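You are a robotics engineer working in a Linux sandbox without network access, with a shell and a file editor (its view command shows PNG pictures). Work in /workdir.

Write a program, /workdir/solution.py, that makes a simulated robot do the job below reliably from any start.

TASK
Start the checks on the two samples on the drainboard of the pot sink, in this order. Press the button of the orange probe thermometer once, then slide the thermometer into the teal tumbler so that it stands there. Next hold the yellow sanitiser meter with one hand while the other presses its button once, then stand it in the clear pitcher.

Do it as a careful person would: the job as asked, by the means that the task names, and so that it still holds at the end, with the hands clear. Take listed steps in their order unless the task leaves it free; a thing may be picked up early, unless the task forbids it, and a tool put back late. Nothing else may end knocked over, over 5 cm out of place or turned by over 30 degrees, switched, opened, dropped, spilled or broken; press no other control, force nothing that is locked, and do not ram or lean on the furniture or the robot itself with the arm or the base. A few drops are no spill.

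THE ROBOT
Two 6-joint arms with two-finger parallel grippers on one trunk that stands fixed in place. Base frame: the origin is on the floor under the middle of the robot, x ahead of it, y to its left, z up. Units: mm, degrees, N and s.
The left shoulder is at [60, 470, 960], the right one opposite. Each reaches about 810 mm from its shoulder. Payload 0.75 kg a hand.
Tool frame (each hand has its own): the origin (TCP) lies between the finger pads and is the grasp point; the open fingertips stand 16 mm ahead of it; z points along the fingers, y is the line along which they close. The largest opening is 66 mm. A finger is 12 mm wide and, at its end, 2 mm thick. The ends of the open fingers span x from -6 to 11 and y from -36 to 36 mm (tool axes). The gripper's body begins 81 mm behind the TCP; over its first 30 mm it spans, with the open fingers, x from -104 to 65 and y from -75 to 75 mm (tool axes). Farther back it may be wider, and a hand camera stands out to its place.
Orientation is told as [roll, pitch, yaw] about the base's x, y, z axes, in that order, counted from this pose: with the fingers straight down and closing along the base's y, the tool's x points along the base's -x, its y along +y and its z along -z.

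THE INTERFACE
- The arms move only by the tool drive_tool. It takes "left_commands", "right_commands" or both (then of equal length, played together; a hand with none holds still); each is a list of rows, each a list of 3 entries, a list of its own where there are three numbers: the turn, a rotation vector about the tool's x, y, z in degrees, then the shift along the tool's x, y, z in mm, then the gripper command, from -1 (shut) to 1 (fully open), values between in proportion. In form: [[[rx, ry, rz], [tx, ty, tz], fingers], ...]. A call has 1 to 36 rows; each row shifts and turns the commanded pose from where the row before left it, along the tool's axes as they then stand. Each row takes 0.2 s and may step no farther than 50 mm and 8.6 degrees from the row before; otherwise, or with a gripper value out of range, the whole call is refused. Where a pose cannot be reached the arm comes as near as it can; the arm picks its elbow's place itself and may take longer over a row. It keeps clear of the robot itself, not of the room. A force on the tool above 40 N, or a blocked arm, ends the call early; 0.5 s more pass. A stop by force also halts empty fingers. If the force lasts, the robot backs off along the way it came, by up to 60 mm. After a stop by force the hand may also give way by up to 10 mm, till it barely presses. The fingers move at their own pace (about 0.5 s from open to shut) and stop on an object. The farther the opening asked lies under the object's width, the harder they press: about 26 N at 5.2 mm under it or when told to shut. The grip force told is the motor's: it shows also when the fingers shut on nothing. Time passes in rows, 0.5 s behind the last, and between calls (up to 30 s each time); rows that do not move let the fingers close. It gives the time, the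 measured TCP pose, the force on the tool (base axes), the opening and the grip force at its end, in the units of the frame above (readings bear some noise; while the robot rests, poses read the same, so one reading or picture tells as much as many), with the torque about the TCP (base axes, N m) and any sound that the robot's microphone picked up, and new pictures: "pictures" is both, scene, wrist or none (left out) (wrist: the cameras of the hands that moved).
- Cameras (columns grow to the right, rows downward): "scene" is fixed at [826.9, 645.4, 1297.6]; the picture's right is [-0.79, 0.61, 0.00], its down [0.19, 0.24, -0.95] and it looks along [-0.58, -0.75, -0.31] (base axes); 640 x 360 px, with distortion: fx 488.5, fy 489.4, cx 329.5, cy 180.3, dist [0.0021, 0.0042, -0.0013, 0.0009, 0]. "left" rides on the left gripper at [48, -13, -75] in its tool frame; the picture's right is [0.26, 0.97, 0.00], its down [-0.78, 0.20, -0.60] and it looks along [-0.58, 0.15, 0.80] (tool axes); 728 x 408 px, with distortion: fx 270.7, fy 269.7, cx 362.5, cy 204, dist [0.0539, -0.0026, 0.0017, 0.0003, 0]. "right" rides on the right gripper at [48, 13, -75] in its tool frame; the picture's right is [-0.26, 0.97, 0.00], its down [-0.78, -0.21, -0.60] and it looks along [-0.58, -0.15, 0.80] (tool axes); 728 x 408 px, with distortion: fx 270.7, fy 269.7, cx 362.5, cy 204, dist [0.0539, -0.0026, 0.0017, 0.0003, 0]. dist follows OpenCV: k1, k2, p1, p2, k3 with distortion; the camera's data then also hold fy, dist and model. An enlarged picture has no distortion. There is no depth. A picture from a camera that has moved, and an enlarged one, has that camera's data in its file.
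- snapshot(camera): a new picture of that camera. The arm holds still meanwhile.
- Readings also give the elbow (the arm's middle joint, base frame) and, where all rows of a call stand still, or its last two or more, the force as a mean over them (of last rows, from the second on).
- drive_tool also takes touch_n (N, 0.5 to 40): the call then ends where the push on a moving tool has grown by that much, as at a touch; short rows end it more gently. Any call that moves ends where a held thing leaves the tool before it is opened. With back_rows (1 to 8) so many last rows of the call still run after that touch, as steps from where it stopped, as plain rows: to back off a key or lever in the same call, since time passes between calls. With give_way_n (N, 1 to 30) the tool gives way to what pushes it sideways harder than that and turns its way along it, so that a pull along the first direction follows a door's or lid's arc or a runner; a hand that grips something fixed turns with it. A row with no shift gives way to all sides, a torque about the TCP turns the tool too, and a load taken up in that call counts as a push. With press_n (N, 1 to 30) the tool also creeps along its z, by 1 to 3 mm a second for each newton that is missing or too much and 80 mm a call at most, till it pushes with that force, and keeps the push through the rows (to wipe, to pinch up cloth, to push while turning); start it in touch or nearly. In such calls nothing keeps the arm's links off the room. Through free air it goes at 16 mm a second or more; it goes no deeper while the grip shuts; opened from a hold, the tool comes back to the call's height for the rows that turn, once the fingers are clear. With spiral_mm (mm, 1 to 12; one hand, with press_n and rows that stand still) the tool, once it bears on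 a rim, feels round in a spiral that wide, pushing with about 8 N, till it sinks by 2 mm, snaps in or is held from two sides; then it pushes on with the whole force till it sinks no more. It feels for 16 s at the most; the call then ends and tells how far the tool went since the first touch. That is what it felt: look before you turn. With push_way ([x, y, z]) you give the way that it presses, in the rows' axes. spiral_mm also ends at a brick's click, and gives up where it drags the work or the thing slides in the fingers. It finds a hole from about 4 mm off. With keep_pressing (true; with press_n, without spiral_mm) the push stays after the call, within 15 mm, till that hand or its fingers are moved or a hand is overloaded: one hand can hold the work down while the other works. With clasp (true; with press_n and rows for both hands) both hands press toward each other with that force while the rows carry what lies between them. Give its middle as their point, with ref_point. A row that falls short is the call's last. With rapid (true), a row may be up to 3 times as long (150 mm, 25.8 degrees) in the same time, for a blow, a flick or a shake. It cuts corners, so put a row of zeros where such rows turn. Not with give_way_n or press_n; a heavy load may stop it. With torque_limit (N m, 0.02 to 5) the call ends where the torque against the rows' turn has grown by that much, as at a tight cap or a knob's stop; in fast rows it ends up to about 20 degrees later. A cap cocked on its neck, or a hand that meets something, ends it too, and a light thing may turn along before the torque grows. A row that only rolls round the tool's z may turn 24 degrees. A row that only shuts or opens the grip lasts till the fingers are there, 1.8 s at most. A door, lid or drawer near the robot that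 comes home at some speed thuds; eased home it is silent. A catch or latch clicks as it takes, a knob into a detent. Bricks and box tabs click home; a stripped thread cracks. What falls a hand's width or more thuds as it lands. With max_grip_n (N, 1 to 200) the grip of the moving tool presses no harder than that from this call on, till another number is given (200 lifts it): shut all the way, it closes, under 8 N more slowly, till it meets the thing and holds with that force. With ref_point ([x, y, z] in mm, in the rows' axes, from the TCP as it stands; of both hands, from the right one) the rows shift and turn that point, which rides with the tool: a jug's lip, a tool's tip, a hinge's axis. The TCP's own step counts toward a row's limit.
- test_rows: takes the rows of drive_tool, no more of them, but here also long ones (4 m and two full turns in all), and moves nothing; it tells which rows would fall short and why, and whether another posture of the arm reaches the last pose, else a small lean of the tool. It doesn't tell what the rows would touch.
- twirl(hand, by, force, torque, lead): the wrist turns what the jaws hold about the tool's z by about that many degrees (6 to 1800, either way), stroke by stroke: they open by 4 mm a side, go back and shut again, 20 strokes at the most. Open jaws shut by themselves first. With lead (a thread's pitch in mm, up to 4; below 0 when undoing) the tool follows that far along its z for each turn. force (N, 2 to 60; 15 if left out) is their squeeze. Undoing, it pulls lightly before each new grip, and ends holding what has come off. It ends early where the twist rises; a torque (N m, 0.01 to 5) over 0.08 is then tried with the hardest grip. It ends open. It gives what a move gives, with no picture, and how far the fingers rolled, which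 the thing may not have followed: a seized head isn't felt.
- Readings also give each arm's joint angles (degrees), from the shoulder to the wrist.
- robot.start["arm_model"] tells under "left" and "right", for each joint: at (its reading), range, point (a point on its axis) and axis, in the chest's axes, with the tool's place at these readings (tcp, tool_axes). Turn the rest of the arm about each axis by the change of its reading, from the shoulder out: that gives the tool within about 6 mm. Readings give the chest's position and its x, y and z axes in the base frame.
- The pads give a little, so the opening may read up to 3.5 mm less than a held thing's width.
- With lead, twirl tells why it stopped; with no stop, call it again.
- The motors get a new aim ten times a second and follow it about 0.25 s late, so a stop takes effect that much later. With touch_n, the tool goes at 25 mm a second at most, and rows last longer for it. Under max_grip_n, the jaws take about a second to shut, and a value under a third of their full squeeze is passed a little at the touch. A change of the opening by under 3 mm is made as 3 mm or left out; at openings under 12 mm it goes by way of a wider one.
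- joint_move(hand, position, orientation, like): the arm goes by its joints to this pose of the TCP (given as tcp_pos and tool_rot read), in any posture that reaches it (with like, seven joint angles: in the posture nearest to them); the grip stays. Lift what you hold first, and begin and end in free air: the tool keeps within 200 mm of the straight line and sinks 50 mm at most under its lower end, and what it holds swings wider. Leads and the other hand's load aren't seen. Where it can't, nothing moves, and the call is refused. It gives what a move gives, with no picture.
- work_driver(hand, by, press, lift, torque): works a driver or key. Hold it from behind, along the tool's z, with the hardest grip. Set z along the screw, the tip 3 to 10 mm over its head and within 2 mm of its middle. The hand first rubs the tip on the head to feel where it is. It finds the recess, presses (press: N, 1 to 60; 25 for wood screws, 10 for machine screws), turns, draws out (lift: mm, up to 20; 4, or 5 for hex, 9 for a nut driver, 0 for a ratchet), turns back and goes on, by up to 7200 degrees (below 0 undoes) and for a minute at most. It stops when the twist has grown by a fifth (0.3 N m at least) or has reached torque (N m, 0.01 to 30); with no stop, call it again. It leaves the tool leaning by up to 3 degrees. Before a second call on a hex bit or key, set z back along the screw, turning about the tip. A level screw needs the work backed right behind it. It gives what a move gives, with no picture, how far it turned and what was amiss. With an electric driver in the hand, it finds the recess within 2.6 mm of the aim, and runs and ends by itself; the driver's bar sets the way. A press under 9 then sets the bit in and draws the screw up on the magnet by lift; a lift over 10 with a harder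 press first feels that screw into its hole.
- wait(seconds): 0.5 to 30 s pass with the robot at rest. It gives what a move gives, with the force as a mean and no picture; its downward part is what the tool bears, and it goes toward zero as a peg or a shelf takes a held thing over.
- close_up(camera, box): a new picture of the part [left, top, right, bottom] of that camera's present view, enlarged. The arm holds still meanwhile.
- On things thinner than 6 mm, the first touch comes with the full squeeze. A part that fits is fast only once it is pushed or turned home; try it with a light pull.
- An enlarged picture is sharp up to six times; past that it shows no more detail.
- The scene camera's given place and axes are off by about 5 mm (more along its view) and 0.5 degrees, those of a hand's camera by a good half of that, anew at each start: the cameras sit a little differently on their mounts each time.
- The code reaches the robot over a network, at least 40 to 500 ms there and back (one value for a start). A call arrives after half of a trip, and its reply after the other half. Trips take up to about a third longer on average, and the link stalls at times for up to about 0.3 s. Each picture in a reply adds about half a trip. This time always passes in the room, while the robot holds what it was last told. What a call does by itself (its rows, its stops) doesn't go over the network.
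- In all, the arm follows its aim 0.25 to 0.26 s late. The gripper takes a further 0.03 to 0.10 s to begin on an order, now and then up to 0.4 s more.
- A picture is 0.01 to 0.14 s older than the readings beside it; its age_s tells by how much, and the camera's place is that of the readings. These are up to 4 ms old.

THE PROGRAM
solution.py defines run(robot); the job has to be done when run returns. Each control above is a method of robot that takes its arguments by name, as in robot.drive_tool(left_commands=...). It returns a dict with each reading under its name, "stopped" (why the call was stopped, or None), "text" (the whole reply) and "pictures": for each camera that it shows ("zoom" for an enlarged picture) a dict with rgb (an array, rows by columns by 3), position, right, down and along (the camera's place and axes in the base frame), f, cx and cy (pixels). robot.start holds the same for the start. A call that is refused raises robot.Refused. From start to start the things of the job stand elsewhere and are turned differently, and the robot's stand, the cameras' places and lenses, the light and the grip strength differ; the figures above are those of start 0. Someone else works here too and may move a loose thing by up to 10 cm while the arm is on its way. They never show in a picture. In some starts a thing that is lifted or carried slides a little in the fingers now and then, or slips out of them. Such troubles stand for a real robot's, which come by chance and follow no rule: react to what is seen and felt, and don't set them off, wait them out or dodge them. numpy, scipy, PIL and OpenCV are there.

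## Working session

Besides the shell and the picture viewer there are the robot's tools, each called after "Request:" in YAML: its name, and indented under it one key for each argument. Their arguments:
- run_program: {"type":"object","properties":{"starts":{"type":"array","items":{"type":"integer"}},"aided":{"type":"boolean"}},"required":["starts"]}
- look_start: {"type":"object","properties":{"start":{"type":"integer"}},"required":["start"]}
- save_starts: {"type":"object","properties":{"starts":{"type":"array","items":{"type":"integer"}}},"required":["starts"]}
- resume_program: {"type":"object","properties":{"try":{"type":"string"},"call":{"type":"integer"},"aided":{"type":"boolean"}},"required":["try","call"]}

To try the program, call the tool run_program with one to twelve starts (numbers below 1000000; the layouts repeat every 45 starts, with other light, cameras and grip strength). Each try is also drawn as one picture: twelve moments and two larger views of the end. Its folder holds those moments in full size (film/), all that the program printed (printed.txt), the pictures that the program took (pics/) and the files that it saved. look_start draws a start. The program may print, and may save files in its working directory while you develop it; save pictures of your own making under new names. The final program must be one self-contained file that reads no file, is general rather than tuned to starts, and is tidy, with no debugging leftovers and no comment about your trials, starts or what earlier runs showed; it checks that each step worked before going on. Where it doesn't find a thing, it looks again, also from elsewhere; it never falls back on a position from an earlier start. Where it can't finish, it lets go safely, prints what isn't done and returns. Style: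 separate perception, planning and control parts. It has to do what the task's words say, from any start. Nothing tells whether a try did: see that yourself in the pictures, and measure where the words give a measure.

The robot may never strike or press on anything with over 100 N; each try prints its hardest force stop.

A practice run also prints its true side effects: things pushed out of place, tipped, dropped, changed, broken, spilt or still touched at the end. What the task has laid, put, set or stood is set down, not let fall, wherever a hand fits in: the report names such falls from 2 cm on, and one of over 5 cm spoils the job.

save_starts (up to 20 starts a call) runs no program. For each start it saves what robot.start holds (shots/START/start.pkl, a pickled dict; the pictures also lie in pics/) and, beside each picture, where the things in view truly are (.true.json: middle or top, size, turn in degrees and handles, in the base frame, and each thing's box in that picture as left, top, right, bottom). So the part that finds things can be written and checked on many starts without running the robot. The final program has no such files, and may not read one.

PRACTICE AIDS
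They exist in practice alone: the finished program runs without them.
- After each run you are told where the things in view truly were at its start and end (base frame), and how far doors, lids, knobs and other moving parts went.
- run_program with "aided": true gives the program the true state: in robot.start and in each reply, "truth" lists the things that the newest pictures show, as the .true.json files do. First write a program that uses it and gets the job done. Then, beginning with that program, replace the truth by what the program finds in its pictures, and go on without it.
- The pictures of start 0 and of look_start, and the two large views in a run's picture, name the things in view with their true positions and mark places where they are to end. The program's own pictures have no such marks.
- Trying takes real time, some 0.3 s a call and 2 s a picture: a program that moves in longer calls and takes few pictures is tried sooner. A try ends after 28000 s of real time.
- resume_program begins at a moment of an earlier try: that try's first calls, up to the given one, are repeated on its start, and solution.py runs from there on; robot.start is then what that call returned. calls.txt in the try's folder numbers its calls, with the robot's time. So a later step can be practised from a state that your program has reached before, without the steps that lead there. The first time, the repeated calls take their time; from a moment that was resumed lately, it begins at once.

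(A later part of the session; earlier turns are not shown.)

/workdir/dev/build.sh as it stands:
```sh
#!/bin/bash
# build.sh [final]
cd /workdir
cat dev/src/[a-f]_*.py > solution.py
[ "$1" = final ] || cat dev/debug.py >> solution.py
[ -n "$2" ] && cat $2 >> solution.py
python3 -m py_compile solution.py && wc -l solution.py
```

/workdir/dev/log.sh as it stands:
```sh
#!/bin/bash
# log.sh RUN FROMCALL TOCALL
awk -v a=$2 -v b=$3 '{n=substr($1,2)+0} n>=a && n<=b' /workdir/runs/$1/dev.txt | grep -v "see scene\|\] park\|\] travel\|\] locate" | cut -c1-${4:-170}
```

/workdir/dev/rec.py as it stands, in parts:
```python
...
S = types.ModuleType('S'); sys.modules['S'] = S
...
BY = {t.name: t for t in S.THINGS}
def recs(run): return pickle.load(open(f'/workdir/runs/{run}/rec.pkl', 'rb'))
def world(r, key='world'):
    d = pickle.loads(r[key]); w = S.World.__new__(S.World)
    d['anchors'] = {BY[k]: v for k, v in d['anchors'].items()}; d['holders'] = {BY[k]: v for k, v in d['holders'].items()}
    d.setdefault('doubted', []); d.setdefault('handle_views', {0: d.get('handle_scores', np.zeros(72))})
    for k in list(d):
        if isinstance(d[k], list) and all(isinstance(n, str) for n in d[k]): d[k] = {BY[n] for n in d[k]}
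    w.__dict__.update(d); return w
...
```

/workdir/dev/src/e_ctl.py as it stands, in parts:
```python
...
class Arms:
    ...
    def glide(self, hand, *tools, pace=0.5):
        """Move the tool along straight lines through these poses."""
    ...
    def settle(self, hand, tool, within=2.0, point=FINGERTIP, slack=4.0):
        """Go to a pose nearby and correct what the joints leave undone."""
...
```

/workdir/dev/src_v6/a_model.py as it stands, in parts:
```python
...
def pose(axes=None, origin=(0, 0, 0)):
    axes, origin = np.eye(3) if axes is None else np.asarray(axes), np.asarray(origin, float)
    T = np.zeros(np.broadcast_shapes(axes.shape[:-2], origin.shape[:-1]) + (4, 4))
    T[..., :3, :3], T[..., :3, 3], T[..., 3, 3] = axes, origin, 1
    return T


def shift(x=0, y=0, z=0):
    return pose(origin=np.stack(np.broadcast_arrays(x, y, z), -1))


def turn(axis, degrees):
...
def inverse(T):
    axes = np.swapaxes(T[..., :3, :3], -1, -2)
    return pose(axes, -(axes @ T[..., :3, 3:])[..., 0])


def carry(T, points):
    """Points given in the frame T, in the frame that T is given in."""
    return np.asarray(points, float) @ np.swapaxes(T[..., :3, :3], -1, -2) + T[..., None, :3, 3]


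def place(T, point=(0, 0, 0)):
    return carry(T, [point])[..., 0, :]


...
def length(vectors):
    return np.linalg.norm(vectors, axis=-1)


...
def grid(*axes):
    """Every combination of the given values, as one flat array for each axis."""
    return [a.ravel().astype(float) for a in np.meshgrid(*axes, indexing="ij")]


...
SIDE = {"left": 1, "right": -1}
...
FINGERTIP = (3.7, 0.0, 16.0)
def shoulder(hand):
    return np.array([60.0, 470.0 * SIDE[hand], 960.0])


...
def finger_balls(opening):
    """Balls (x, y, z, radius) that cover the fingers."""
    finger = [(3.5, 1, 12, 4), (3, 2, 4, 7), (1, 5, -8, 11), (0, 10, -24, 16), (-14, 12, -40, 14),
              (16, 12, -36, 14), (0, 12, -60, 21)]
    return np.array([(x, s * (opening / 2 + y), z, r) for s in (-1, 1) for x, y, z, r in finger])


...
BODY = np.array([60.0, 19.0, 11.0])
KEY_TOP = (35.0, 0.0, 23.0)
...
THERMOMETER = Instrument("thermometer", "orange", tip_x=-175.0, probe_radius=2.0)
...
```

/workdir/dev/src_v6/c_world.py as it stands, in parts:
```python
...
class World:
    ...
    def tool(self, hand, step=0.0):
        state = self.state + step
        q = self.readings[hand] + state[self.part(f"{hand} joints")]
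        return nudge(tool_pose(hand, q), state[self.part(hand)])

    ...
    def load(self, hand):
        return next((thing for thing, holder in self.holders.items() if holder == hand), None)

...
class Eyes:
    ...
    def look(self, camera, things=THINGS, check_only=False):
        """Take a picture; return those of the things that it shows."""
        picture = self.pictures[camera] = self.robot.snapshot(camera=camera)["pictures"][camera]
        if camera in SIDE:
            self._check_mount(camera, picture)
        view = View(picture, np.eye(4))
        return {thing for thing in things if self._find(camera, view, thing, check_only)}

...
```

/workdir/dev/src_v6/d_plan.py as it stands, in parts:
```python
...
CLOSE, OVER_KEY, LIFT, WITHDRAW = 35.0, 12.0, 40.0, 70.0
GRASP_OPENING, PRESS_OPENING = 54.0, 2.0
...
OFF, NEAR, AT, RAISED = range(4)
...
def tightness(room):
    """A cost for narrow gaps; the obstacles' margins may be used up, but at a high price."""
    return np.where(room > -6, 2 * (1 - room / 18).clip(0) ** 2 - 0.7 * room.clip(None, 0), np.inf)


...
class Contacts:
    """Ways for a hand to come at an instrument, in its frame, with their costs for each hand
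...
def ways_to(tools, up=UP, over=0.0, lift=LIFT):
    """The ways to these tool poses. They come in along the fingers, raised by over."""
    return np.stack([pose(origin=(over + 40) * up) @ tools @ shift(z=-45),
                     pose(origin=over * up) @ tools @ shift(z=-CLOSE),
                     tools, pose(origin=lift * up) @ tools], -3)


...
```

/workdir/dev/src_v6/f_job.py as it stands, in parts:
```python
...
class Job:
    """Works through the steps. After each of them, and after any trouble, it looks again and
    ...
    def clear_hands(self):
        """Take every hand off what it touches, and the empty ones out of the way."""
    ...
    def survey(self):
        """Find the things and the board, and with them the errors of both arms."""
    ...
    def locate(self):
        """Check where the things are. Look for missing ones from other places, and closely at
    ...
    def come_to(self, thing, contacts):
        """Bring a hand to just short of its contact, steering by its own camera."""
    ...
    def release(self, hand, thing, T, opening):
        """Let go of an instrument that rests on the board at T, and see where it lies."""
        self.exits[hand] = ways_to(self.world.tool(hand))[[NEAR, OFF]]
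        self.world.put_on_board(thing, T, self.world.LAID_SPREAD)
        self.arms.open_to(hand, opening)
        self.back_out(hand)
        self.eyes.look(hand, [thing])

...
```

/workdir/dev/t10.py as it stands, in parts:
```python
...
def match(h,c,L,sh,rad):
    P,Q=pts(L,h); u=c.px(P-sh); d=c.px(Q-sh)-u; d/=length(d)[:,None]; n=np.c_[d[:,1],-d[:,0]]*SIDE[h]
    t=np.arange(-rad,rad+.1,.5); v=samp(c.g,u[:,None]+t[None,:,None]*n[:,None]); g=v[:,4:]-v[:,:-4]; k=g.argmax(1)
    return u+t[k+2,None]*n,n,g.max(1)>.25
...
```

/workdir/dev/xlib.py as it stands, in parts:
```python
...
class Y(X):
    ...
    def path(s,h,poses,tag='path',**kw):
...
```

```bash
cd /workdir/dev; ./log.sh 047_start244 14 135 150 | grep -v "see .* \(meter\|pitcher\|tumbler\)\|settled\|next_step\|drive . 2 \|choose" | cut -c1-140 | head -90
```

```text
[14 15] press thermometer
[16 35]   drive l 26 [ 549.   128.1 1029.3] q [ 39  33  52 -13  71  -4] F 21 w 1.6   
[17 35]   see left thermometer True  (q0.96 d[10  2  5  2  1  0] ok) err [ 3.5 -2.7 -0.1] [ 3.5 -3.   0. ]
[19 39]   drive l 7 [555.8 137.7 982.4] q [ 38  34  59 -13  64  -3] F 7 w 1.6   
[20 39]   see left thermometer True  (q0.64 d[0 0 2 0 0 0] ok) (q0.64 d[0 0 2 0 0 0] ok) err [-20.7 -68.1   0. ] [ 37.6 107.6   0. ]
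[20 39] TROUBLE the thermometer is not where it was
[22 43]   drive l 8 [ 551.8  137.7 1033.6] q [ 38  33  51 -12  72  -5] F 9 w 1.6   
[23 49]   drive l 26 [ 284.2  346.7 1210.4] q [ 14 -27  90  19  98 -33] F 15 w 1.6   
[25 50] press thermometer
[27 59]   drive l 28 [ 611.    93.  1030.9] q [ 32  40  46  12  54 -30] F 27 w 1.9   
[28 59]   see left thermometer True  (q0.89 d[-1  2 -1  2  1 -1] ok) err [ 3.7 -4.3 -0. ] [ 3.6 -3.3  0. ]
[29 62]   drive l 7 [613.3  86.6 982.5] q [ 32  41  52  14  47 -33] F 7 w 1.9   
[30 62]   see left thermometer True  (q0.85 d[1 2 1 3 0 0] ok) err [ 3.9 -3.9 -0. ] [ 3.9 -2.9  0. ]
[31 64]   drive l 5 [633.9  74.7 958.4] q [ 32  49  42  14  48 -32] F 32 w 1.9   
[38 72]   drive l 3 [632.9  73.9 961.4] q [ 32  50  40  13  50 -31] F 31 w 1.9   
[39 76]   drive l 14 [ 609.2   93.5 1029.2] q [ 31  40  46  12  54 -31] F 8 w 1.9   
[40 82]   drive l 28 [ 282.4  346.8 1211. ] q [ 13 -26  90  20  98 -34] F 15 w 1.9   
[42 84] stand thermometer tumbler
[42 84] drag thermometer
[44 96]   drive l 35 [ 585.9   43.9 1000.4] q [ 46  41  54 -38  45  77] F 24 w 1.3   
[45 96]   see left thermometer True  (q0.83 d[ 1  3  0  3  1 -1] ok) err [ 4.3 -3.5 -0. ] [ 4.  -3.5  0. ]
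[46 98]   drive l 7 [594.   45.3 953.6] q [ 46  44  58 -42  40  82] F 7 w 1.3   
[47 98]   see left thermometer True  (q0.63 d[-1  2  1  1  0 -1] ok) err [ 4.1 -3.5 -0. ] [ 3.6 -3.5  0.1]
[48 101]   drive l 6 [622.   39.8 934.5] q [ 44  52  46 -38  42  76] F 30 w 1.3   
[49 102]   drive l 3 [624.1  39.9 927.4] q [ 44  52  47 -39  41  77] F 9 w 1.3   
[50 108]   drive l 22 [502.4 103.  918.5] q [ 50  27  95 -69  32 116] F 19 w 1.3   
[51 111]   drive l 12 [463.6 109.4 982.2] q [ 53  16  98 -58  37 105] F 9 w 1.3   
[52 111]   see left thermometer True  (q0.64 d[0 0 1 6 1 0] ok) (q0.64 d[0 0 1 6 1 0] ok) err [10.4 -6.5  0. ] [ 8.8 -6.2  0. ]
[52 111] TROUBLE the thermometer did not follow the left hand
[53 120]   drive l 36 [ 286.2  346.2 1210.6] q [ 15 -26  89  18  98 -31] F 9 w 1.3   
[54 121]   drive l 1 [ 281.9  347.6 1213.4] q [ 14 -26  89  19  99 -33] F 7 w 1.3   
[56 122] stand thermometer tumbler
[56 122] drag thermometer
[58 134]   drive l 32 [592.5  48.  999.9] q [ 41  37  62 -19  31 -10] F 22 w 1.6   
[59 134]   see left thermometer True  (q0.90 d[ 1  6 -1  1  1  0] ok) err [ 6.6 -4.6 -0. ] [ 4.5 -4.2  0. ]
[60 136]   drive l 7 [597.4  49.7 953.5] q [ 41  40  66 -23  25  -6] F 7 w 1.6   
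[61 136]   see left thermometer True  (q0.73 d[2 2 2 4 0 0] ok) err [ 7.2 -4.1  0. ] [ 4.7 -3.6  0.1]
[62 139]   drive l 6 [622.8  35.3 936.7] q [ 40  48  54 -16  28 -13] F 27 w 1.6   
[64 144]   drive l 16 [537.9  71.2 922.6] q [ 44  31  87 -51  17  26] F 21 w 1.6   
[65 147]   drive l 12 [503.6  86.9 986.3] q [ 46  20  92 -39  22  14] F 10 w 1.6   
[66 147]   see left thermometer True  (q0.67 d[ 0  0 -1  4  1  0] ok) (q0.67 d[ 0  0 -1  4  1  0] ok) err [10.2 -6.4  0. ] [ 7.6 -5.8  0. ]
[66 147] TROUBLE the thermometer did not follow the left hand
[67 155]   drive l 33 [ 282.9  347.5 1212.7] q [ 13 -26  89  20 100 -33] F 8 w 1.6   
[69 157] stand thermometer tumbler
[69 157] drag thermometer
[71 168]   drive l 35 [ 590.    41.8 1001.7] q [ 46  41  53 -36  44  34] F 19 w 1.6   
[72 168]   see left thermometer False  err [10.2 -6.4  0. ] [ 7.6 -5.8  0. ]
[72 168] TROUBLE the left hand does not see the thermometer
[73 177]   drive l 35 [ 281.4  347.  1211.1] q [ 14 -27  90  20  98 -33] F 11 w 1.6   
[75 178] stand thermometer tumbler
[75 178] drag thermometer
[77 190]   drive l 36 [ 589.6   68.8 1014.2] q [ 44  37  57 -34  46 108] F 23 w 1.6   
[78 192]   drive l 4 [ 590.4   46.9 1000. ] q [ 46  40  55 -37  43 115] F 11 w 1.6   
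[79 192]   see left thermometer True  (q0.84 d[ 2  7  1  2 -1  1] ok) err [ 5.7 -3.9  0. ] [ 4.1 -3.6  0. ]
[80 194]   drive l 7 [595.4  51.  946.3] q [ 45  44  58 -42  40 121] F 5 w 1.6   
[82 196]   see left thermometer True  (q0.88 d[-1  1 -1  0  0  0] ok) err [ 5.  -3.9 -0. ] [ 3.5 -3.6  0. ]
[83 198]   drive l 6 [621.   43.3 933. ] q [ 44  51  48 -39  40 117] F 28 w 1.6   
[85 200]   drive l 3 [623.9  44.5 925.5] q [ 44  51  49 -40  39 118] F 11 w 1.6   
[86 206]   drive l 21 [503.6 107.9 919.5] q [ 49  26  96 -70  32 156] F 20 w 1.6   
[87 209]   drive l 12 [464.6 115.  981.3] q [ 52  16 100 -59  37 146] F 9 w 1.6   
[88 209]   see left thermometer True  (q0.76 d[ 0  0 -6  1 -2  0] ok) (q0.76 d[ 0  0 -6  1 -2  0] ok) err [ 9.9 -8.1 -0. ] [13.5 -9.3 -0. ]
[88 209] TROUBLE the thermometer did not follow the left hand
[89 217]   drive l 36 [ 359.3  338.3 1159.6] q [ 23 -18  92   1  84   7] F 8 w 1.6   
[90 221]   drive l 15 [ 282.1  348.4 1211.7] q [ 14 -27  90  19  98 -34] F 7 w 1.6   
[92 223] stand thermometer tumbler
[92 223] drag thermometer
[94 235]   drive l 35 [583.9  40.9 997.9] q [ 47  42  53 -39  46  77] F 24 w 1.3   
[95 235]   see left thermometer True  (q0.81 d[ 3 11  0  3  1 -3] ok) err [ 4.3 -4.5 -0. ] [ 5.3 -5.1 -0. ]
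[96 237]   drive l 4 [579.7  47.7 996.3] q [ 46  39  57 -38  44  76] F 30 w 1.3   
[97 239]   drive l 7 [589.6  47.8 952.3] q [ 46  43  58 -42  40  81] F 7 w 1.3   
[98 239]   see left thermometer True  (q0.68 d[ 0  2  2  0  0 -1] ok) err [ 4. -4. -0.] [ 3.6 -4.3  0. ]
[99 242]   drive l 5 [617.2  41.6 937. ] q [ 44  49  50 -38  39  76] F 26 w 1.3   
[102 249]   drive l 20 [498.4 104.3 922.6] q [ 50  26  97 -70  31 116] F 19 w 1.3   
[103 252]   drive l 12 [459.8 113.  985.8] q [ 53  15 100 -59  36 106] F 9 w 1.3   
[104 252]   see left thermometer True  (q0.63 d[ 0  0 -2  6  1  0] ok) (q0.63 d[ 0  0 -2  6  1  0] ok) err [ 8.2 -6.9  0. ] [ 7.6 -7.1  0. ]
[104 252] TROUBLE the thermometer did not follow the left hand
[105 261]   drive l 36 [ 304.1  343.4 1199. ] q [ 17 -24  90  14  95 -25] F 8 w 1.3   
[106 263]   drive l 5 [ 281.7  346.  1214.5] q [ 15 -26  89  19  99 -33] F 8 w 1.3   
[108 264] stand thermometer tumbler
[108 264] drag thermometer
[110 275]   drive l 35 [579.8  45.  995.5] q [ 46  39  58 -39  42 -63] F 23 w 2.2   
[111 275]   see left thermometer True  (q0.96 d[4 8 1 4 0 0] ok) err [ 4.1 -3.5  0. ] [ 3.8 -3.7  0. ]
[112 278]   drive l 7 [585.4  49.1 950. ] q [ 46  42  62 -43  38 -58] F 7 w 2.2   
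[113 278]   see left thermometer True  (q0.90 d[-1  2  1  4  1  0] ok) err [ 3.4 -4.3  0. ] [ 3.5 -4.6  0. ]
[114 280]   drive l 5 [611.7  41.1 929. ] q [ 44  50  51 -39  40 -63] F 27 w 2.2   
[116 286]   drive l 20 [494.6 102.9 916.6] q [ 50  26  96 -70  32 -24] F 19 w 2.2   
[117 289]   drive l 12 [456.9 110.6 978.8] q [ 54  16 100 -59  38 -34] F 10 w 2.2   
[118 289]   see left thermometer True  (q0.80 d[ 0  0 -1  3  1  0] ok) (q0.80 d[ 0  0 -1  3  1  0] ok) err [ 6.4 -6.6 -0. ] [ 4.3 -5.4  0. ]
[118 289] TROUBLE the thermometer did not follow the left hand
[119 298]   drive l 36 [ 287.8  346.1 1209.3] q [ 13 -26  90  20  97 -35] F 12 w 2.2   
```

View /workdir/runs/047_start244/film.png

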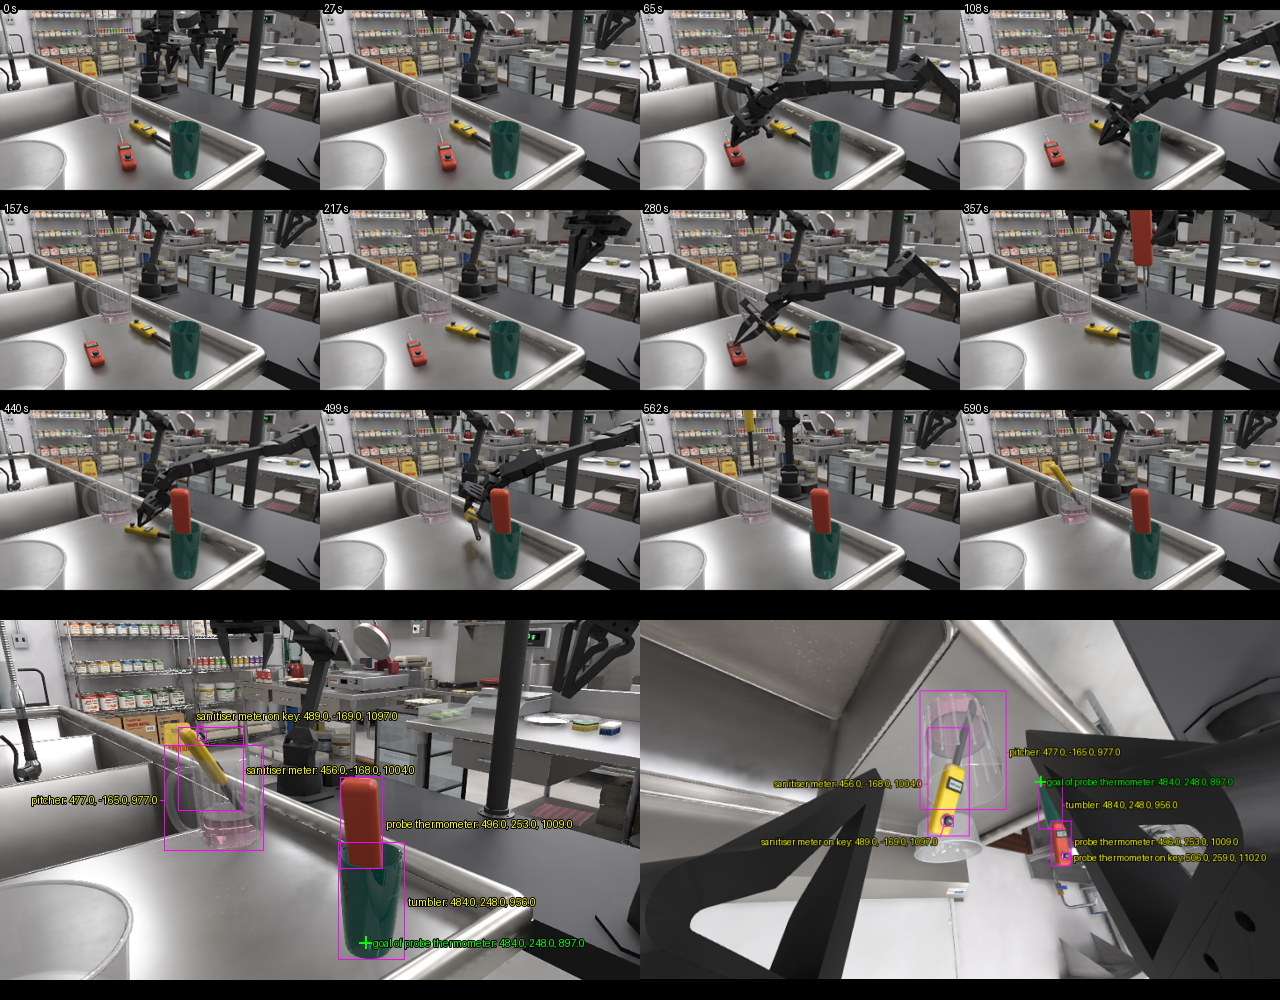

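```bash
cd /workdir/dev; cat > t94.py <<'EOF'
from rec import *
import re, os
for d in sorted(glob.glob('/workdir/runs/0[2-4][0-9]_*')):
    run=os.path.basename(d)
    if not os.path.exists(d+'/drv.pkl'): continue
    L=open(d+'/dev.txt').read().splitlines()
    idx=[i for i,l in enumerate(L) if re.search(r'\] drag ',l)]
    if not idx: continue
    try: R=recs(run); D=pickle.load(open(d+'/drv.pkl','rb'))
    except Exception as e: continue
    for i in idx:
        j=next((k for k in range(i+1,len(L)) if re.search(r'\] (drag|pick_up|next_step)',L[k])),len(L))
        seg=L[i:j]; n0=int(re.match(r'\[(\d+)',seg[0]).group(1)); n1=int(re.match(r'\[(\d+)',seg[-1]).group(1))
        tr=[l for l in seg if 'TROUBLE' in l]
        if tr and 'follow' not in tr[0]: continue
        ds=[e for e in D if n0<e['n']<=n1]
        if len(ds)<4: continue
        slide=ds[-3] if len(ds[-2]['aims'])==2 else ds[-2]
        h=slide['hand']
        rs=[r for r in R if n0<r['n']<slide['n'] and r['cam']==h]
        if not rs: continue
        r=rs[-1]; th=BY[r['thing']]; w=world(r,'after'); T=w.pose(th)
        if w.openings[h]>5: continue
        w.readings[h]=slide['q0']; A=w.tool(h); G=S.inverse(T)@A
        low=S.FINGERTIP+np.tanh(-4*G[2,:3])*(4.5,2.5,0)
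        w.readings[h]=slide['q1']; B=w.tool(h)
        mv=S.place(B,low)-S.place(A,low)
        print(run,n0,h[0],'FAIL' if tr else 'ok  ','tilt %.0f'%np.degrees(np.arccos(-G[2,2])),'up in tool',G[2,:3].round(2).tolist(),'tip',S.place(G,low),'move',mv,'in tool',(A[:3,:3].T@mv/S.length(mv)).round(1),'q',slide['q0'][1:3].round())
EOF
python3 t94.py | cut -c1-190
```

```text
027_start19 51 l ok   tilt 44 up in tool [-0.53, 0.44, -0.72] tip [-6.7 -0.8 10.5] move [-95.4 -46.4   0.6] in tool [ 0.2 -0.8 -0.6] q [43. 58.]
027_start30 78 r ok   tilt 15 up in tool [0.2, 0.17, -0.97] tip [-5.6 -0.6 11.8] move [ 46.8 -18.5  -0.2] in tool [-0.4 -0.9 -0.2] q [28. 76.]
027_start31 30 l ok   tilt 44 up in tool [-0.53, 0.45, -0.72] tip [-4.1 -2.6 11.3] move [-149.9  -50.     1.1] in tool [ 0.1 -0.8 -0.6] q [47. 51.]
028_start34 35 l ok   tilt 44 up in tool [-0.65, -0.24, -0.72] tip [-4.4 -1.2 12.1] move [-50.7 147.2  -0.7] in tool [-0.1  1.  -0.3] q [44. 56.]
030_start54 111 r ok   tilt 15 up in tool [0.12, 0.22, -0.97] tip [-4.4  0.3 11.4] move [55.7 34.2 -0. ] in tool [-0.8 -0.5 -0.2] q [18. 92.]
030_start55 32 l ok   tilt 31 up in tool [-0.39, 0.33, -0.86] tip [-4.8 -2.6 11. ] move [-60.7 -27.6   1.6] in tool [-0.1 -0.9 -0.3] q [43. 53.]
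030_start59 140 r ok   tilt 31 up in tool [-0.39, 0.33, -0.86] tip [-5.2 -1.6 11.1] move [-178.1   27.6    0.6] in tool [ 0.9  0.2 -0.3] q [38. 61.]
031_start51 131 l ok   tilt 30 up in tool [0.47, 0.18, -0.86] tip [-3.7 -0.3 10.3] move [-30.5 -60.2  -6.5] in tool [-0.7  0.7 -0.2] q [19. 94.]
032_start100 32 l ok   tilt 44 up in tool [-0.53, 0.45, -0.72] tip [-4.4 -2.  10.9] move [-60.1 -29.9   0.9] in tool [ 0.  -0.8 -0.6] q [38. 67.]
032_start99 53 r ok   tilt 44 up in tool [-0.65, 0.23, -0.72] tip [-2.1  1.8 12.3] move [-65.1 -88.1   0.3] in tool [ 0.5 -0.6 -0.6] q [45. 55.]
034_start120 72 r ok   tilt 15 up in tool [0.03, 0.25, -0.97] tip [-5.5  0.3 11.2] move [ 27.4 -28.   -0.3] in tool [ 0.6 -0.8 -0.2] q [28. 76.]
035_start124 31 l ok   tilt 44 up in tool [-0.65, -0.24, -0.72] tip [-5.  -1.3 12.1] move [-30.2 176.   -1.4] in tool [-0.2  1.  -0.2] q [44. 56.]
036_start145 31 l ok   tilt 31 up in tool [-0.09, 0.51, -0.86] tip [-7.  -2.6 12. ] move [-60.2 -23.6  -0.4] in tool [-0.6 -0.7 -0.3] q [42. 56.]
036_start150 126 l ok   tilt 56 up in tool [-0.78, -0.28, -0.56] tip [-2.6 -0.2 10.8] move [ 27.8 153.6  -8.9] in tool [ 0.7 -0.4 -0.7] q [47. 58.]
036_start150 137 l ok   tilt 55 up in tool [-0.78, -0.27, -0.57] tip [-3.5  0.1 11.9] move [ 28.1 151.   -6.3] in tool [ 0.7 -0.4 -0.7] q [46. 58.]
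036_start150 156 l ok   tilt 56 up in tool [-0.78, -0.27, -0.57] tip [-2.4 -0.1 12. ] move [ 28.7 152.5  -8.3] in tool [ 0.7 -0.4 -0.7] q [46. 58.]
036_start150 167 l ok   tilt 55 up in tool [-0.78, -0.27, -0.57] tip [-2.9 -0.8 11.2] move [ 28.4 153.2  -6.5] in tool [ 0.7 -0.4 -0.7] q [46. 58.]
037_start151 63 l ok   tilt 16 up in tool [0.25, -0.1, -0.96] tip [-2.9  0.1 12.2] move [26.  -3.9 -0.5] in tool [-0.7 -0.7 -0.1] q [30. 73.]
037_start158 45 r ok   tilt 43 up in tool [-0.35, 0.59, -0.73] tip [-6.5 -0.3 13. ] move [30.   2.9 -0.3] in tool [-0.8 -0.5 -0. ] q [38. 68.]
037_start160 72 l ok   tilt 15 up in tool [-0.25, -0.09, -0.96] tip [-3.8 -0.  11.8] move [ 31.4 -58.1   0.1] in tool [-0.9  0.4  0.2] q [21. 87.]
038_start165 115 l ok   tilt 31 up in tool [-0.09, -0.5, -0.86] tip [-3.6  0.2 12.9] move [53.6 -2.4 -0.8] in tool [-0.9  0.3 -0.1] q [37. 64.]
038_start169 30 l ok   tilt 44 up in tool [-0.65, -0.24, -0.72] tip [-6.5 -1.6 11.6] move [-30.9 179.   -0.4] in tool [-0.2  1.  -0.2] q [44. 55.]
040_start153 42 l FAIL tilt 56 up in tool [-0.63, 0.54, -0.56] tip [-5.2 -1.4 12.1] move [-148.7  121.    -3.6] in tool [ 0.4 -0.4 -0.8] q [55. 43.]
041_start153 42 l FAIL tilt 56 up in tool [-0.78, -0.28, -0.56] tip [-3.2 -2.2 11.3] move [-121.9  -89.7   -6.5] in tool [ 0.6 -0.7 -0.4] q [52. 48.]
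041_start153 56 l FAIL tilt 56 up in tool [-0.78, 0.29, -0.56] tip [-3.6 -1.4 11.3] move [-121.6  -91.5   -3.9] in tool [-0.  -0.9 -0.4] q [52. 48.]
041_start153 70 l ok   tilt 56 up in tool [-0.41, -0.71, -0.56] tip [-3.5 -1.1 11.1] move [-122.7  -91.3   -4.9] in tool [ 0.9 -0.2 -0.4] q [52. 48.]
041_start153 91 l FAIL tilt 56 up in tool [-0.64, -0.53, -0.56] tip [-5.1 -2.1 12.4] move [-152.8    1.2   -8. ] in tool [ 0.6  0.2 -0.8] q [52. 48.]
041_start153 107 l ok   tilt 56 up in tool [-0.41, 0.72, -0.56] tip [-3.9 -2.2 11.1] move [-92.8 -60.3  -5.6] in tool [-0.6 -0.7 -0.4] q [50. 51.]
041_start153 127 l ok   tilt 44 up in tool [0.54, 0.44, -0.72] tip [-4.9 -2.9 12.6] move [-121.4   31.5    0.2] in tool [-0.7 -0.3 -0.7] q [51. 44.]
042_start153 25 l FAIL tilt 56 up in tool [-0.63, 0.53, -0.57] tip [-3.7 -1.5 12.2] move [-151.3  149.1  -12.1] in tool [ 0.5 -0.3 -0.8] q [55. 42.]
042_start153 41 l FAIL tilt 56 up in tool [-0.78, -0.29, -0.56] tip [-5.8 -1.3 12.2] move [-121.9  -90.3  -12.3] in tool [ 0.6 -0.7 -0.3] q [52. 48.]
043_start190 31 l ok   tilt 31 up in tool [-0.09, 0.5, -0.86] tip [-5.5 -2.1 12.2] move [-59.6 -27.4   0.3] in tool [-0.7 -0.7 -0.3] q [42. 56.]
045_start210 80 r ok   tilt 15 up in tool [-0.05, 0.25, -0.97] tip [-5.4  0.9 10.9] move [55.5  3.3 -1. ] in tool [-0.1 -1.  -0.2] q [25. 80.]
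045_start214 34 l ok   tilt 43 up in tool [-0.65, -0.24, -0.73] tip [-4.7 -1.1 11.5] move [-59.2 120.1  -0.2] in tool [ 0.   0.9 -0.3] q [44. 56.]
046_start235 31 l ok   tilt 31 up in tool [-0.39, 0.33, -0.86] tip [-6.3 -1.6 11.6] move [-55.1 -56.6  -0.3] in tool [-0.4 -0.9 -0.2] q [43. 54.]
047_start239 49 r FAIL tilt 56 up in tool [-0.63, 0.53, -0.56] tip [-5.4 -1.1 12.2] move [-179.9   -0.2   -8.2] in tool [ 0.6 -0.2 -0.8] q [48. 55.]
047_start239 66 r FAIL tilt 56 up in tool [-0.83, 0.0, -0.56] tip [-3.1 -1.3 12.4] move [-149.8   -0.3   -6.2] in tool [ 0.6  0.2 -0.8] q [49. 54.]
047_start239 80 r ok   tilt 55 up in tool [-0.15, -0.81, -0.57] tip [-4.3 -1.3 12.7] move [-149.1   -4.    -1. ] in tool [-0.1  0.6 -0.8] q [50. 53.]
047_start244 42 l FAIL tilt 55 up in tool [-0.77, -0.28, -0.57] tip [-4.4 -1.3 10.9] move [-122.1   59.4   -9.5] in tool [ 0.5  0.4 -0.8] q [52. 47.]
047_start244 56 l FAIL tilt 56 up in tool [-0.63, 0.53, -0.56] tip [-7.1 -0.2 11.1] move [-88.3  33.6  -8.5] in tool [ 0.4 -0.5 -0.8] q [48. 55.]
047_start244 75 l FAIL tilt 55 up in tool [-0.41, -0.72, -0.57] tip [-4.8 -1.5 12. ] move [-122.8   61.    -8.7] in tool [ 0.1  0.6 -0.8] q [51. 49.]
047_start244 92 l FAIL tilt 55 up in tool [-0.78, -0.28, -0.57] tip [-4.1 -0.5 10.8] move [-121.2   58.6   -6.6] in tool [ 0.5  0.4 -0.8] q [50. 52.]
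047_start244 108 l FAIL tilt 55 up in tool [0.41, 0.72, -0.57] tip [-5.8 -2.  12. ] move [-121.6   60.7   -9. ] in tool [-0.1 -0.6 -0.8] q [50. 51.]
047_start244 122 l ok   tilt 44 up in tool [0.53, 0.44, -0.72] tip [-6.9 -2.9 11.3] move [-92.3  62.8   1.4] in tool [-0.5 -0.5 -0.7] q [50. 47.]
```

```bash
cd /workdir/dev; for r in 047_start244 047_start239; do grep "choose\|\] drag\|TROUBLE\|pick_up" ../runs/$r/dev.txt | awk '{n=substr($1,2)+0} n>=40 && n<=125' | cut -c1-90 | awk '{k=$0; sub(/^\[[0-9 ]*\]/,"",k)} k!=p {print} {p=k}' | head -42; echo; done
```

```text
[42 84]   choose None inf 
[42 84]   choose left 10.0 tip[ -5.4 -10.   -2.8] b-0 s11 w70 B-90
[42 84] drag thermometer
[42 84]   choose left 10.0 tip[ -5.4 -10.   -2.8] b-0 s11 w70 B-90
[52 111] TROUBLE the thermometer did not follow the left hand
[56 122]   choose None inf 
[56 122]   choose left 10.4 tip[ -6.7 -10.1  -2.5] b15 s-34 w40 A-90
[56 122] drag thermometer
[56 122]   choose left 10.4 tip[ -6.7 -10.1  -2.5] b15 s-34 w40 A-90
[66 147] TROUBLE the thermometer did not follow the left hand
[69 157]   choose None inf 
[69 157]   choose left 10.5 tip[ -4.6 -10.   -2.8] b-0 s-11 w70 A-90
[69 157] drag thermometer
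[69 157]   choose left 10.5 tip[ -4.6 -10.   -2.8] b-0 s-11 w70 A-90
[72 168] TROUBLE the left hand does not see the thermometer
[75 178]   choose None inf 
[75 178]   choose left 11.8 tip[-2.6 -9.5 -2.4] b-0 s30 w30 B-90
[75 178] drag thermometer
[75 178]   choose left 11.8 tip[-2.6 -9.5 -2.4] b-0 s30 w30 B-90
[88 209] TROUBLE the thermometer did not follow the left hand
[92 223]   choose None inf 
[92 223]   choose left 11.9 tip[-3.3 -9.5 -3. ] b15 s-21 w-38 A-90
[92 223]   choose left 12.4 tip[-8.3 -9.5 -0.9] b30 s-43 w11 A-90
[92 223]   choose left 12.8 tip[-7.9 -9.5 -1.7] b15 s38 w-21 B-90
[92 223]   choose left 13.3 tip[ -5.4 -10.   -2.8] b-0 s11 w70 B-90
[92 223] drag thermometer
[92 223]   choose left 13.3 tip[ -5.4 -10.   -2.8] b-0 s11 w70 B-90
[104 252] TROUBLE the thermometer did not follow the left hand
[108 264]   choose None inf 
[108 264]   choose left 12.1 tip[-2.6 -9.5 -2.4] b0 s-30 w-30 A-90
[108 264] drag thermometer
[108 264]   choose left 12.1 tip[-2.6 -9.5 -2.4] b0 s-30 w-30 A-90
[118 289] TROUBLE the thermometer did not follow the left hand
[122 300]   choose None inf 
[122 300]   choose left 4.1 tip[-5.  -3.7  9.3] b14 s26 w-59 A
[122 300] drag thermometer
[122 300]   choose left 4.1 tip[-5.  -3.7  9.3] b14 s26 w-59 A

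[49 88]   choose None inf 
[49 88]   choose right 11.6 tip[ -6.7 -10.1  -2.5] b15 s-34 w40 A-90
[49 88] drag thermometer
[49 88]   choose right 11.6 tip[ -6.7 -10.1  -2.5] b15 s-34 w40 A-90
[60 115] TROUBLE the thermometer did not follow the right hand
[64 127]   choose None inf 
[64 127] pick_up thermometer
[64 127]   choose None inf 
[65 127] TROUBLE no hand gets at the thermometer
[66 127]   choose None inf 
[66 127]   choose right 13.1 tip[-5.7 -9.7 -2.5] b15 s-15 w75 A-90
[66 127] drag thermometer
[66 127]   choose right 13.1 tip[-5.7 -9.7 -2.5] b15 s-15 w75 A-90
[76 153] TROUBLE the thermometer did not follow the right hand
[80 165]   choose None inf 
[80 165]   choose right 20.0 tip[-3.6 -8.3 -2.1] b15 s30 w18 B-90
[80 165] drag thermometer
[80 165]   choose right 20.0 tip[-3.6 -8.3 -2.1] b15 s30 w18 B-90
[91 189]   choose left 2.0 tip[-8.   0.  -2.6] b40 s0 w0 A
[91 189]   choose right 0.4 tip[-110.    -1.    -3.9] b-0 s-15 w0 B
[91 189]   choose right 1.7 tip[-1.7 -1.9  8.2] b-27 s0 w30 B
[91 189] pick_up thermometer
[91 189]   choose left 2.0 tip[-8.   0.  -2.6] b40 s0 w0 A
[122 255]   choose right 3.1 tip[10.   0.  -3.5] b-30 s0 w-0 A
[122 255]   choose right 0.3 tip[-110.    0.   -4.] b-0 s0 w0 B
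[122 255]   choose left 1.4 tip[-4.9 -2.   6.5] b-4 s15 w24 A
[122 255] pick_up meter
[122 255]   choose right 3.1 tip[10.   0.  -3.5] b-30 s0 w-0 A
```

```bash
cd /workdir/dev; cat resume.py; sed -n 38,46p ../runs/047_start244/calls.txt; grep -n "^def touches" -A24 src/d_plan.py
```

```text
_run2 = run
def run(robot):
    pics = {}
    for c in ('left', 'right', 'scene'):
        r = robot.snapshot(camera=c); pics.update(r['pictures'])
    st = dict(robot.start); st.update(r); st['pictures'] = pics
    robot.start = st
    _run2(robot)
38 72.5 s drive_tool
39 76.0 s drive_tool
40 82.3 s drive_tool
41 84.1 s drive_tool
42 84.3 s snapshot
43 88.0 s drive_tool
44 95.8 s drive_tool
45 96.0 s snapshot
46 98.4 s drive_tool
256:def touches(point):
257-    """Ways for the shut fingers to come down on a point of the face, with their lowest corner."""
258-    tilt, lean, spin = grid((0, 15, 30, 43, 55), range(0, 360, 15), range(0, 360, 20))
259-    tilt, lean, spin = (a[(tilt > 0) | (lean == 0)] for a in (tilt, lean, spin))
260-    tools = turn(Z, lean) @ turn(Y, tilt) @ turn(Z, spin) @ turn(X, 180)
261-    lowest = FINGERTIP + np.tanh(-4 * tools[:, Z, :3]) * (4.5, 2.5, 0)
262-    ways = ways_to(shift(*point) @ tools @ pose(origin=-lowest), over=OVER_KEY, lift=OVER_KEY)
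263-    costs = (tilt / 40) ** 2 + (tools[:, Z, Y] / 0.7) ** 4
264-    return Contacts(ways, dict.fromkeys(SIDE, costs), (PRESS_OPENING,) * 4)
265-
266-
267-def slides():
268-    """Ways to bear on the middle of the face, clear of the button, to slide an instrument.
269-    Fingers that lie flatter than 45 degrees get little grip on it."""
270-    contacts = touches((-5, 0, BODY[Z] - 5))
271-    fingers = finger_balls(PRESS_OPENING)
272-    gaps = length(carry(contacts.ways[:, AT], fingers[:, :3]) - KEY_TOP) - fingers[:, 3]
273-    flat = contacts.ways[:, AT, Z, Z] > -np.sqrt(0.5)
274-    costs = contacts.costs["left"] + tightness(gaps.min(-1) - 15) + 1 + 6 * flat
275-    return Contacts(contacts.ways, dict.fromkeys(SIDE, costs), contacts.openings)
276-
277-
278-def astride(tilt, flip, lean):
279-    """Tool poses whose fingertips stand astride the origin, across the x axis. A tilt above zero
280-    puts the hand toward +x, a lean to one side. Without a flip its camera looks toward -x."""
```

```bash
cd /workdir/dev; cat > exp_slide.py <<'EOF'

VARIANTS = [(55, 5), (55, 12), (55, 20), (49, 5), (49, 10), (55, 12), (49, 5), (55, 20)]
def _touches(point, tilts):
    tilt, lean, spin = grid(tilts, range(0, 360, 15), range(0, 360, 20))
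    tools = turn(Z, lean) @ turn(Y, tilt) @ turn(Z, spin) @ turn(X, 180)
    lowest = FINGERTIP + np.tanh(-4 * tools[:, Z, :3]) * (4.5, 2.5, 0)
    ways = ways_to(shift(*point) @ tools @ pose(origin=-lowest), over=OVER_KEY, lift=OVER_KEY)
    costs = (tools[:, Z, Y] / 0.7) ** 4
    fingers = finger_balls(PRESS_OPENING)
    gaps = length(carry(ways[:, AT], fingers[:, :3]) - KEY_TOP) - fingers[:, 3]
    return Contacts(ways, dict.fromkeys(SIDE, costs + tightness(gaps.min(-1) - 15)), (PRESS_OPENING,) * 4)
def _body():
    for t in _ST['truth'] or []:
        if t['name'] == 'probe thermometer': return np.array(t['centre'])
def _work(self):
    w, arms = self.world, self.arms
    self.survey(); home = place(w.pose(THERMOMETER))
    for tilt, depth in VARIANTS:
      for sign in (1, -1):
        try:
            self.clear_hands(); self.locate(); p0 = _body()
            if sign < 0 and length(place(w.pose(THERMOMETER)) - home) < 20: continue
            holds = _touches((-5, 0, BODY[Z] - 5), (tilt,))
            hand, way = self.come_to(THERMOMETER, holds)
            T = w.pose(THERMOMETER)
            arms.settle(hand, T @ way[RAISED], within=3)
            down = shift(z=5 - depth) @ T @ way[AT]
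            arms.glide(hand, down)
            d = shoulder(hand) - place(T); d[Z] = 0; d = 50 * d / length(d) if sign > 0 else home - place(T)
            del self.exits[hand]
            arms.glide(hand, pose(origin=d) @ down)
            self.release(hand, THERMOMETER, pose(origin=d) @ T, PRESS_OPENING)
            self.clear_hands(); self.eyes.look('scene'); p1 = _body()
            print(tilt, depth, sign, hand, 'up', way[AT][2, :3].round(2).tolist(), 'asked', d.round(), 'moved', p1 - p0)
        except Trouble as e:
            print(tilt, depth, sign, 'trouble', e)
Job.work = _work
EOF
cat resume.py exp_slide.py > /tmp/x.py; ./build.sh debug /tmp/x.py
```

```text
2303 solution.py
```

Request:
resume_program:
  try: "047_start244"
  call: 41
  aided: true

```text
start 244: the program ran to its end; ended at 373 s after 134 calls; force stops 0; side effects: none; picture: runs/048_start244/film.png
truly, at the start (base frame, mm): probe thermometer on key middle [574.0, 133.0, 922.0], slid to -0.0 (shut 0.0, open 4.0); probe thermometer middle [538.0, 48.0, 904.0], turned -23.0 degrees; teal cup top [484.0, 248.0, 897.0], turned 130.0 degrees; sanitiser meter middle [430.0, 52.0, 904.0], turned 180.0 degrees; sanitiser meter on key middle [430.0, -45.0, 922.0], slid to -0.0 (shut 0.0, open 4.0); pitcher sink top [445.0, -166.0, 897.0], turned 2.0 degrees; pitcher middle [477.0, -165.0, 977.0], turned 2.0 degrees; tumbler middle [484.0, 248.0, 956.0], turned 130.0 degrees
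truly, at the end (base frame, mm): probe thermometer on key middle [633.0, 64.0, 922.0], slid to -0.0 (shut 0.0, open 4.0); probe thermometer middle [612.0, -26.0, 904.0], turned -13.0 degrees; teal cup top [484.0, 248.0, 897.0], turned 130.0 degrees; sanitiser meter middle [430.0, 52.0, 904.0], turned 180.0 degrees; sanitiser meter on key middle [430.0, -45.0, 922.0], slid to -0.0 (shut 0.0, open 4.0); tumbler middle [484.0, 248.0, 956.0], turned 130.0 degrees; pitcher middle [477.0, -165.0, 977.0], turned 2.0 degrees
truly, parts that move: probe thermometer on key slides from 0 (shut) to 4 (open) mm: -0 at the start, -0 to 2.9 on the way, -0 at the end; sanitiser meter on key slides from 0 (shut) to 4 (open) mm: -0 at the start, -0 to -0 on the way, -0 at the end
55 5 1 left up [-0.77, -0.28, -0.57] asked [-39.  31.   0.] moved [0. 0. 0.]
55 12 1 left up [-0.77, -0.28, -0.57] asked [-39.  31.   0.] moved [0. 0. 0.]
55 20 1 left up [-0.77, -0.28, -0.57] asked [-39.  31.   0.] moved [1. 0. 0.]
49 5 1 left up [-0.58, 0.49, -0.66] asked [-39.  31.   0.] moved [0. 0. 0.]
49 10 1 left up [-0.58, 0.49, -0.66] asked [-39.  31.   0.] moved [0. 0. 0.]
55 12 1 left up [-0.77, -0.28, -0.57] asked [-39.  31.   0.] moved [0. 0. 0.]
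49 5 1 left up [-0.58, 0.49, -0.66] asked [-40.  31.   0.] moved [0. 0. 0.]
55 20 1 left up [-0.77, -0.28, -0.57] asked [-40.  31.   0.] moved [1. 0. 0.]
```

```bash
cd /workdir/dev; python3 - <<'EOF'
from rec import *
for run in ('041_start153','047_start239','047_start244','036_start150'):
    last=None; out=[]
    for x in recs(run):
        T={t['name']:t for t in (x['truth'] or [])}
        nm='probe thermometer' if run!='036_start150' else 'sanitiser meter'
        if nm in T:
            c=np.array(T[nm]['centre'])
            if last is None or abs(c-last).max()>1.5: out.append(f"{x['n']}:{c.astype(int).tolist()}")
            last=c
    print(run,' '.join(out[:12]))
EOF
python3 - <<'EOF'
import re
s=open('/workdir/dev/exp_slide.py').read()
s=s.replace("VARIANTS = [(55, 5), (55, 12), (55, 20), (49, 5), (49, 10), (55, 12), (49, 5), (55, 20)]","VARIANTS = [(55, 90), (55, -90), (55, 100), (55, -100), (55, 110), (49, 90), (49, -100), (49, 110), (49, 70), (49,180), (46, 140), (46, 160)]")
s=s.replace("def _touches(point, tilts):\n    tilt, lean, spin = grid(tilts, range(0, 360, 15), range(0, 360, 20))","def _touches(point, tilts, spin):\n    tilt, lean, spin = grid(tilts, range(0, 360, 5), [180 - spin])")
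s=s.replace("for tilt, depth in VARIANTS:","depth = 6\n    for tilt, spin in VARIANTS:").replace("(tilt,))","(tilt,), spin)").replace("print(tilt, depth,","print(tilt, spin,")
open('/workdir/dev/exp_slide.py','w').write(s)
EOF
cat resume.py exp_slide.py > /tmp/x.py; ./build.sh debug /tmp/x.py
```

```text
041_start153 1:[701, 121, 904] 82:[687, 109, 904] 119:[657, 90, 904] 139:[533, 123, 904] 151:[530, 123, 944] 154:[375, 290, 1172] 159:[372, 284, 1088] 165:[367, 280, 1009]
047_start239 3:[596, -141, 904] 32:[653, -102, 904] 91:[485, -112, 904] 103:[483, -110, 936] 106:[475, 138, 1175] 111:[474, 142, 1090] 117:[484, 139, 1009]
047_start244 3:[538, 48, 904] 20:[583, 0, 904] 25:[610, -27, 904] 88:[602, -23, 904] 118:[595, -21, 904] 133:[506, 39, 904] 143:[506, 41, 939] 146:[507, 262, 1169] 151:[498, 257, 1088] 157:[496, 253, 1009]
036_start150 3:[380, 74, 904]
2304 solution.py
```

Request:
resume_program:
  try: "047_start244"
  call: 41
  aided: true

```text
start 244: the program ran to its end; ended at 917 s after 359 calls; force stops 0; side effects: none; picture: runs/049_start244/film.png
truly, at the start (base frame, mm): probe thermometer on key middle [574.0, 133.0, 922.0], slid to -0.0 (shut 0.0, open 4.0); probe thermometer middle [538.0, 48.0, 904.0], turned -23.0 degrees; teal cup top [484.0, 248.0, 897.0], turned 130.0 degrees; sanitiser meter middle [430.0, 52.0, 904.0], turned 180.0 degrees; sanitiser meter on key middle [430.0, -45.0, 922.0], slid to -0.0 (shut 0.0, open 4.0); pitcher sink top [445.0, -166.0, 897.0], turned 2.0 degrees; pitcher middle [477.0, -165.0, 977.0], turned 2.0 degrees; tumbler middle [484.0, 248.0, 956.0], turned 130.0 degrees
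truly, at the end (base frame, mm): probe thermometer on key middle [570.0, 99.0, 922.0], slid to -0.0 (shut 0.0, open 4.0); probe thermometer middle [516.0, 24.0, 904.0], turned -36.0 degrees; teal cup top [474.0, 257.0, 897.0], turned 111.0 degrees; sanitiser meter middle [419.0, 52.0, 904.0], turned -175.0 degrees; sanitiser meter on key middle [427.0, -44.0, 922.0], slid to -0.0 (shut 0.0, open 4.0); tumbler middle [474.0, 257.0, 956.0], turned 111.0 degrees; pitcher middle [487.0, -172.0, 977.0], turned 7.0 degrees
truly, parts that move: probe thermometer on key slides from 0 (shut) to 4 (open) mm: -0 at the start, -0 to -0 on the way, -0 at the end; sanitiser meter on key slides from 0 (shut) to 4 (open) mm: -0 at the start, -0 to -0 on the way, -0 at the end
55 90 1 left up [-0.0, -0.82, -0.57] asked [-39.  31.   0.] moved [-50.  33.   0.]
55 90 -1 right up [-0.0, -0.82, -0.57] asked [ 38. -31.  -0.] moved [ 27. -32.   0.]
55 -90 1 left up [0.0, 0.82, -0.57] asked [-39.  31.   0.] moved [-56.  42.   0.]
55 -90 -1 left up [0.0, 0.82, -0.57] asked [ 48. -31.  -0.] moved [ 48. -32.   0.]
55 100 1 left up [-0.14, -0.81, -0.57] asked [-39.  31.   0.] moved [-52.  39.   0.]
55 100 -1 left up [-0.14, -0.81, -0.57] asked [ 52. -38.  -0.] moved [ 64. -49.   0.]
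55 -100 1 left up [-0.14, 0.81, -0.57] asked [-39.  31.   0.] moved [-43.  29.   0.]
55 -100 -1 left up [-0.14, 0.81, -0.57] asked [ 52. -31.  -0.] moved [ 48. -28.   0.]
55 110 1 left up [-0.28, -0.77, -0.57] asked [-39.  31.   0.] moved [-51.  35.   0.]
55 110 -1 left up [-0.28, -0.77, -0.57] asked [ 46. -35.  -0.] moved [ 53. -38.   0.]
49 90 1 left up [-0.0, -0.75, -0.66] asked [-39.  31.   0.] moved [-12.   7.   0.]
49 -100 1 left up [-0.13, 0.74, -0.66] asked [-39.  31.   0.] moved [-11.   7.   0.]
49 -100 -1 left up [-0.13, 0.74, -0.66] asked [ 23. -15.  -0.] moved [-5.  1.  0.]
49 110 1 left up [-0.26, -0.71, -0.66] asked [-39.  31.   0.] moved [-11.   7.   0.]
49 110 -1 left up [-0.26, -0.71, -0.66] asked [ 34. -21.  -0.] moved [12. -9.  0.]
49 70 1 left up [0.26, -0.71, -0.66] asked [-39.  31.   0.] moved [-8.  6.  0.]
49 70 -1 left up [0.26, -0.71, -0.66] asked [ 29. -17.  -0.] moved [ 6. -3.  0.]
49 180 1 left up [-0.75, 0.0, -0.66] asked [-39.  31.   0.] moved [0. 0. 0.]
49 180 -1 left up [-0.75, 0.0, -0.66] asked [ 25. -15.  -0.] moved [-5.  3.  0.]
46 140 1 left up [-0.55, -0.46, -0.69] asked [-39.  31.   0.] moved [ 1. -1.  0.]
46 140 -1 left up [-0.55, -0.46, -0.69] asked [ 27. -16.  -0.] moved [-3.  1.  0.]
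46 160 1 left up [-0.68, -0.25, -0.69] asked [-39.  31.   0.] moved [-46.  32.   0.]
46 160 -1 left up [-0.68, -0.25, -0.69] asked [ 65. -44.  -0.] moved [0. 0. 0.]
```

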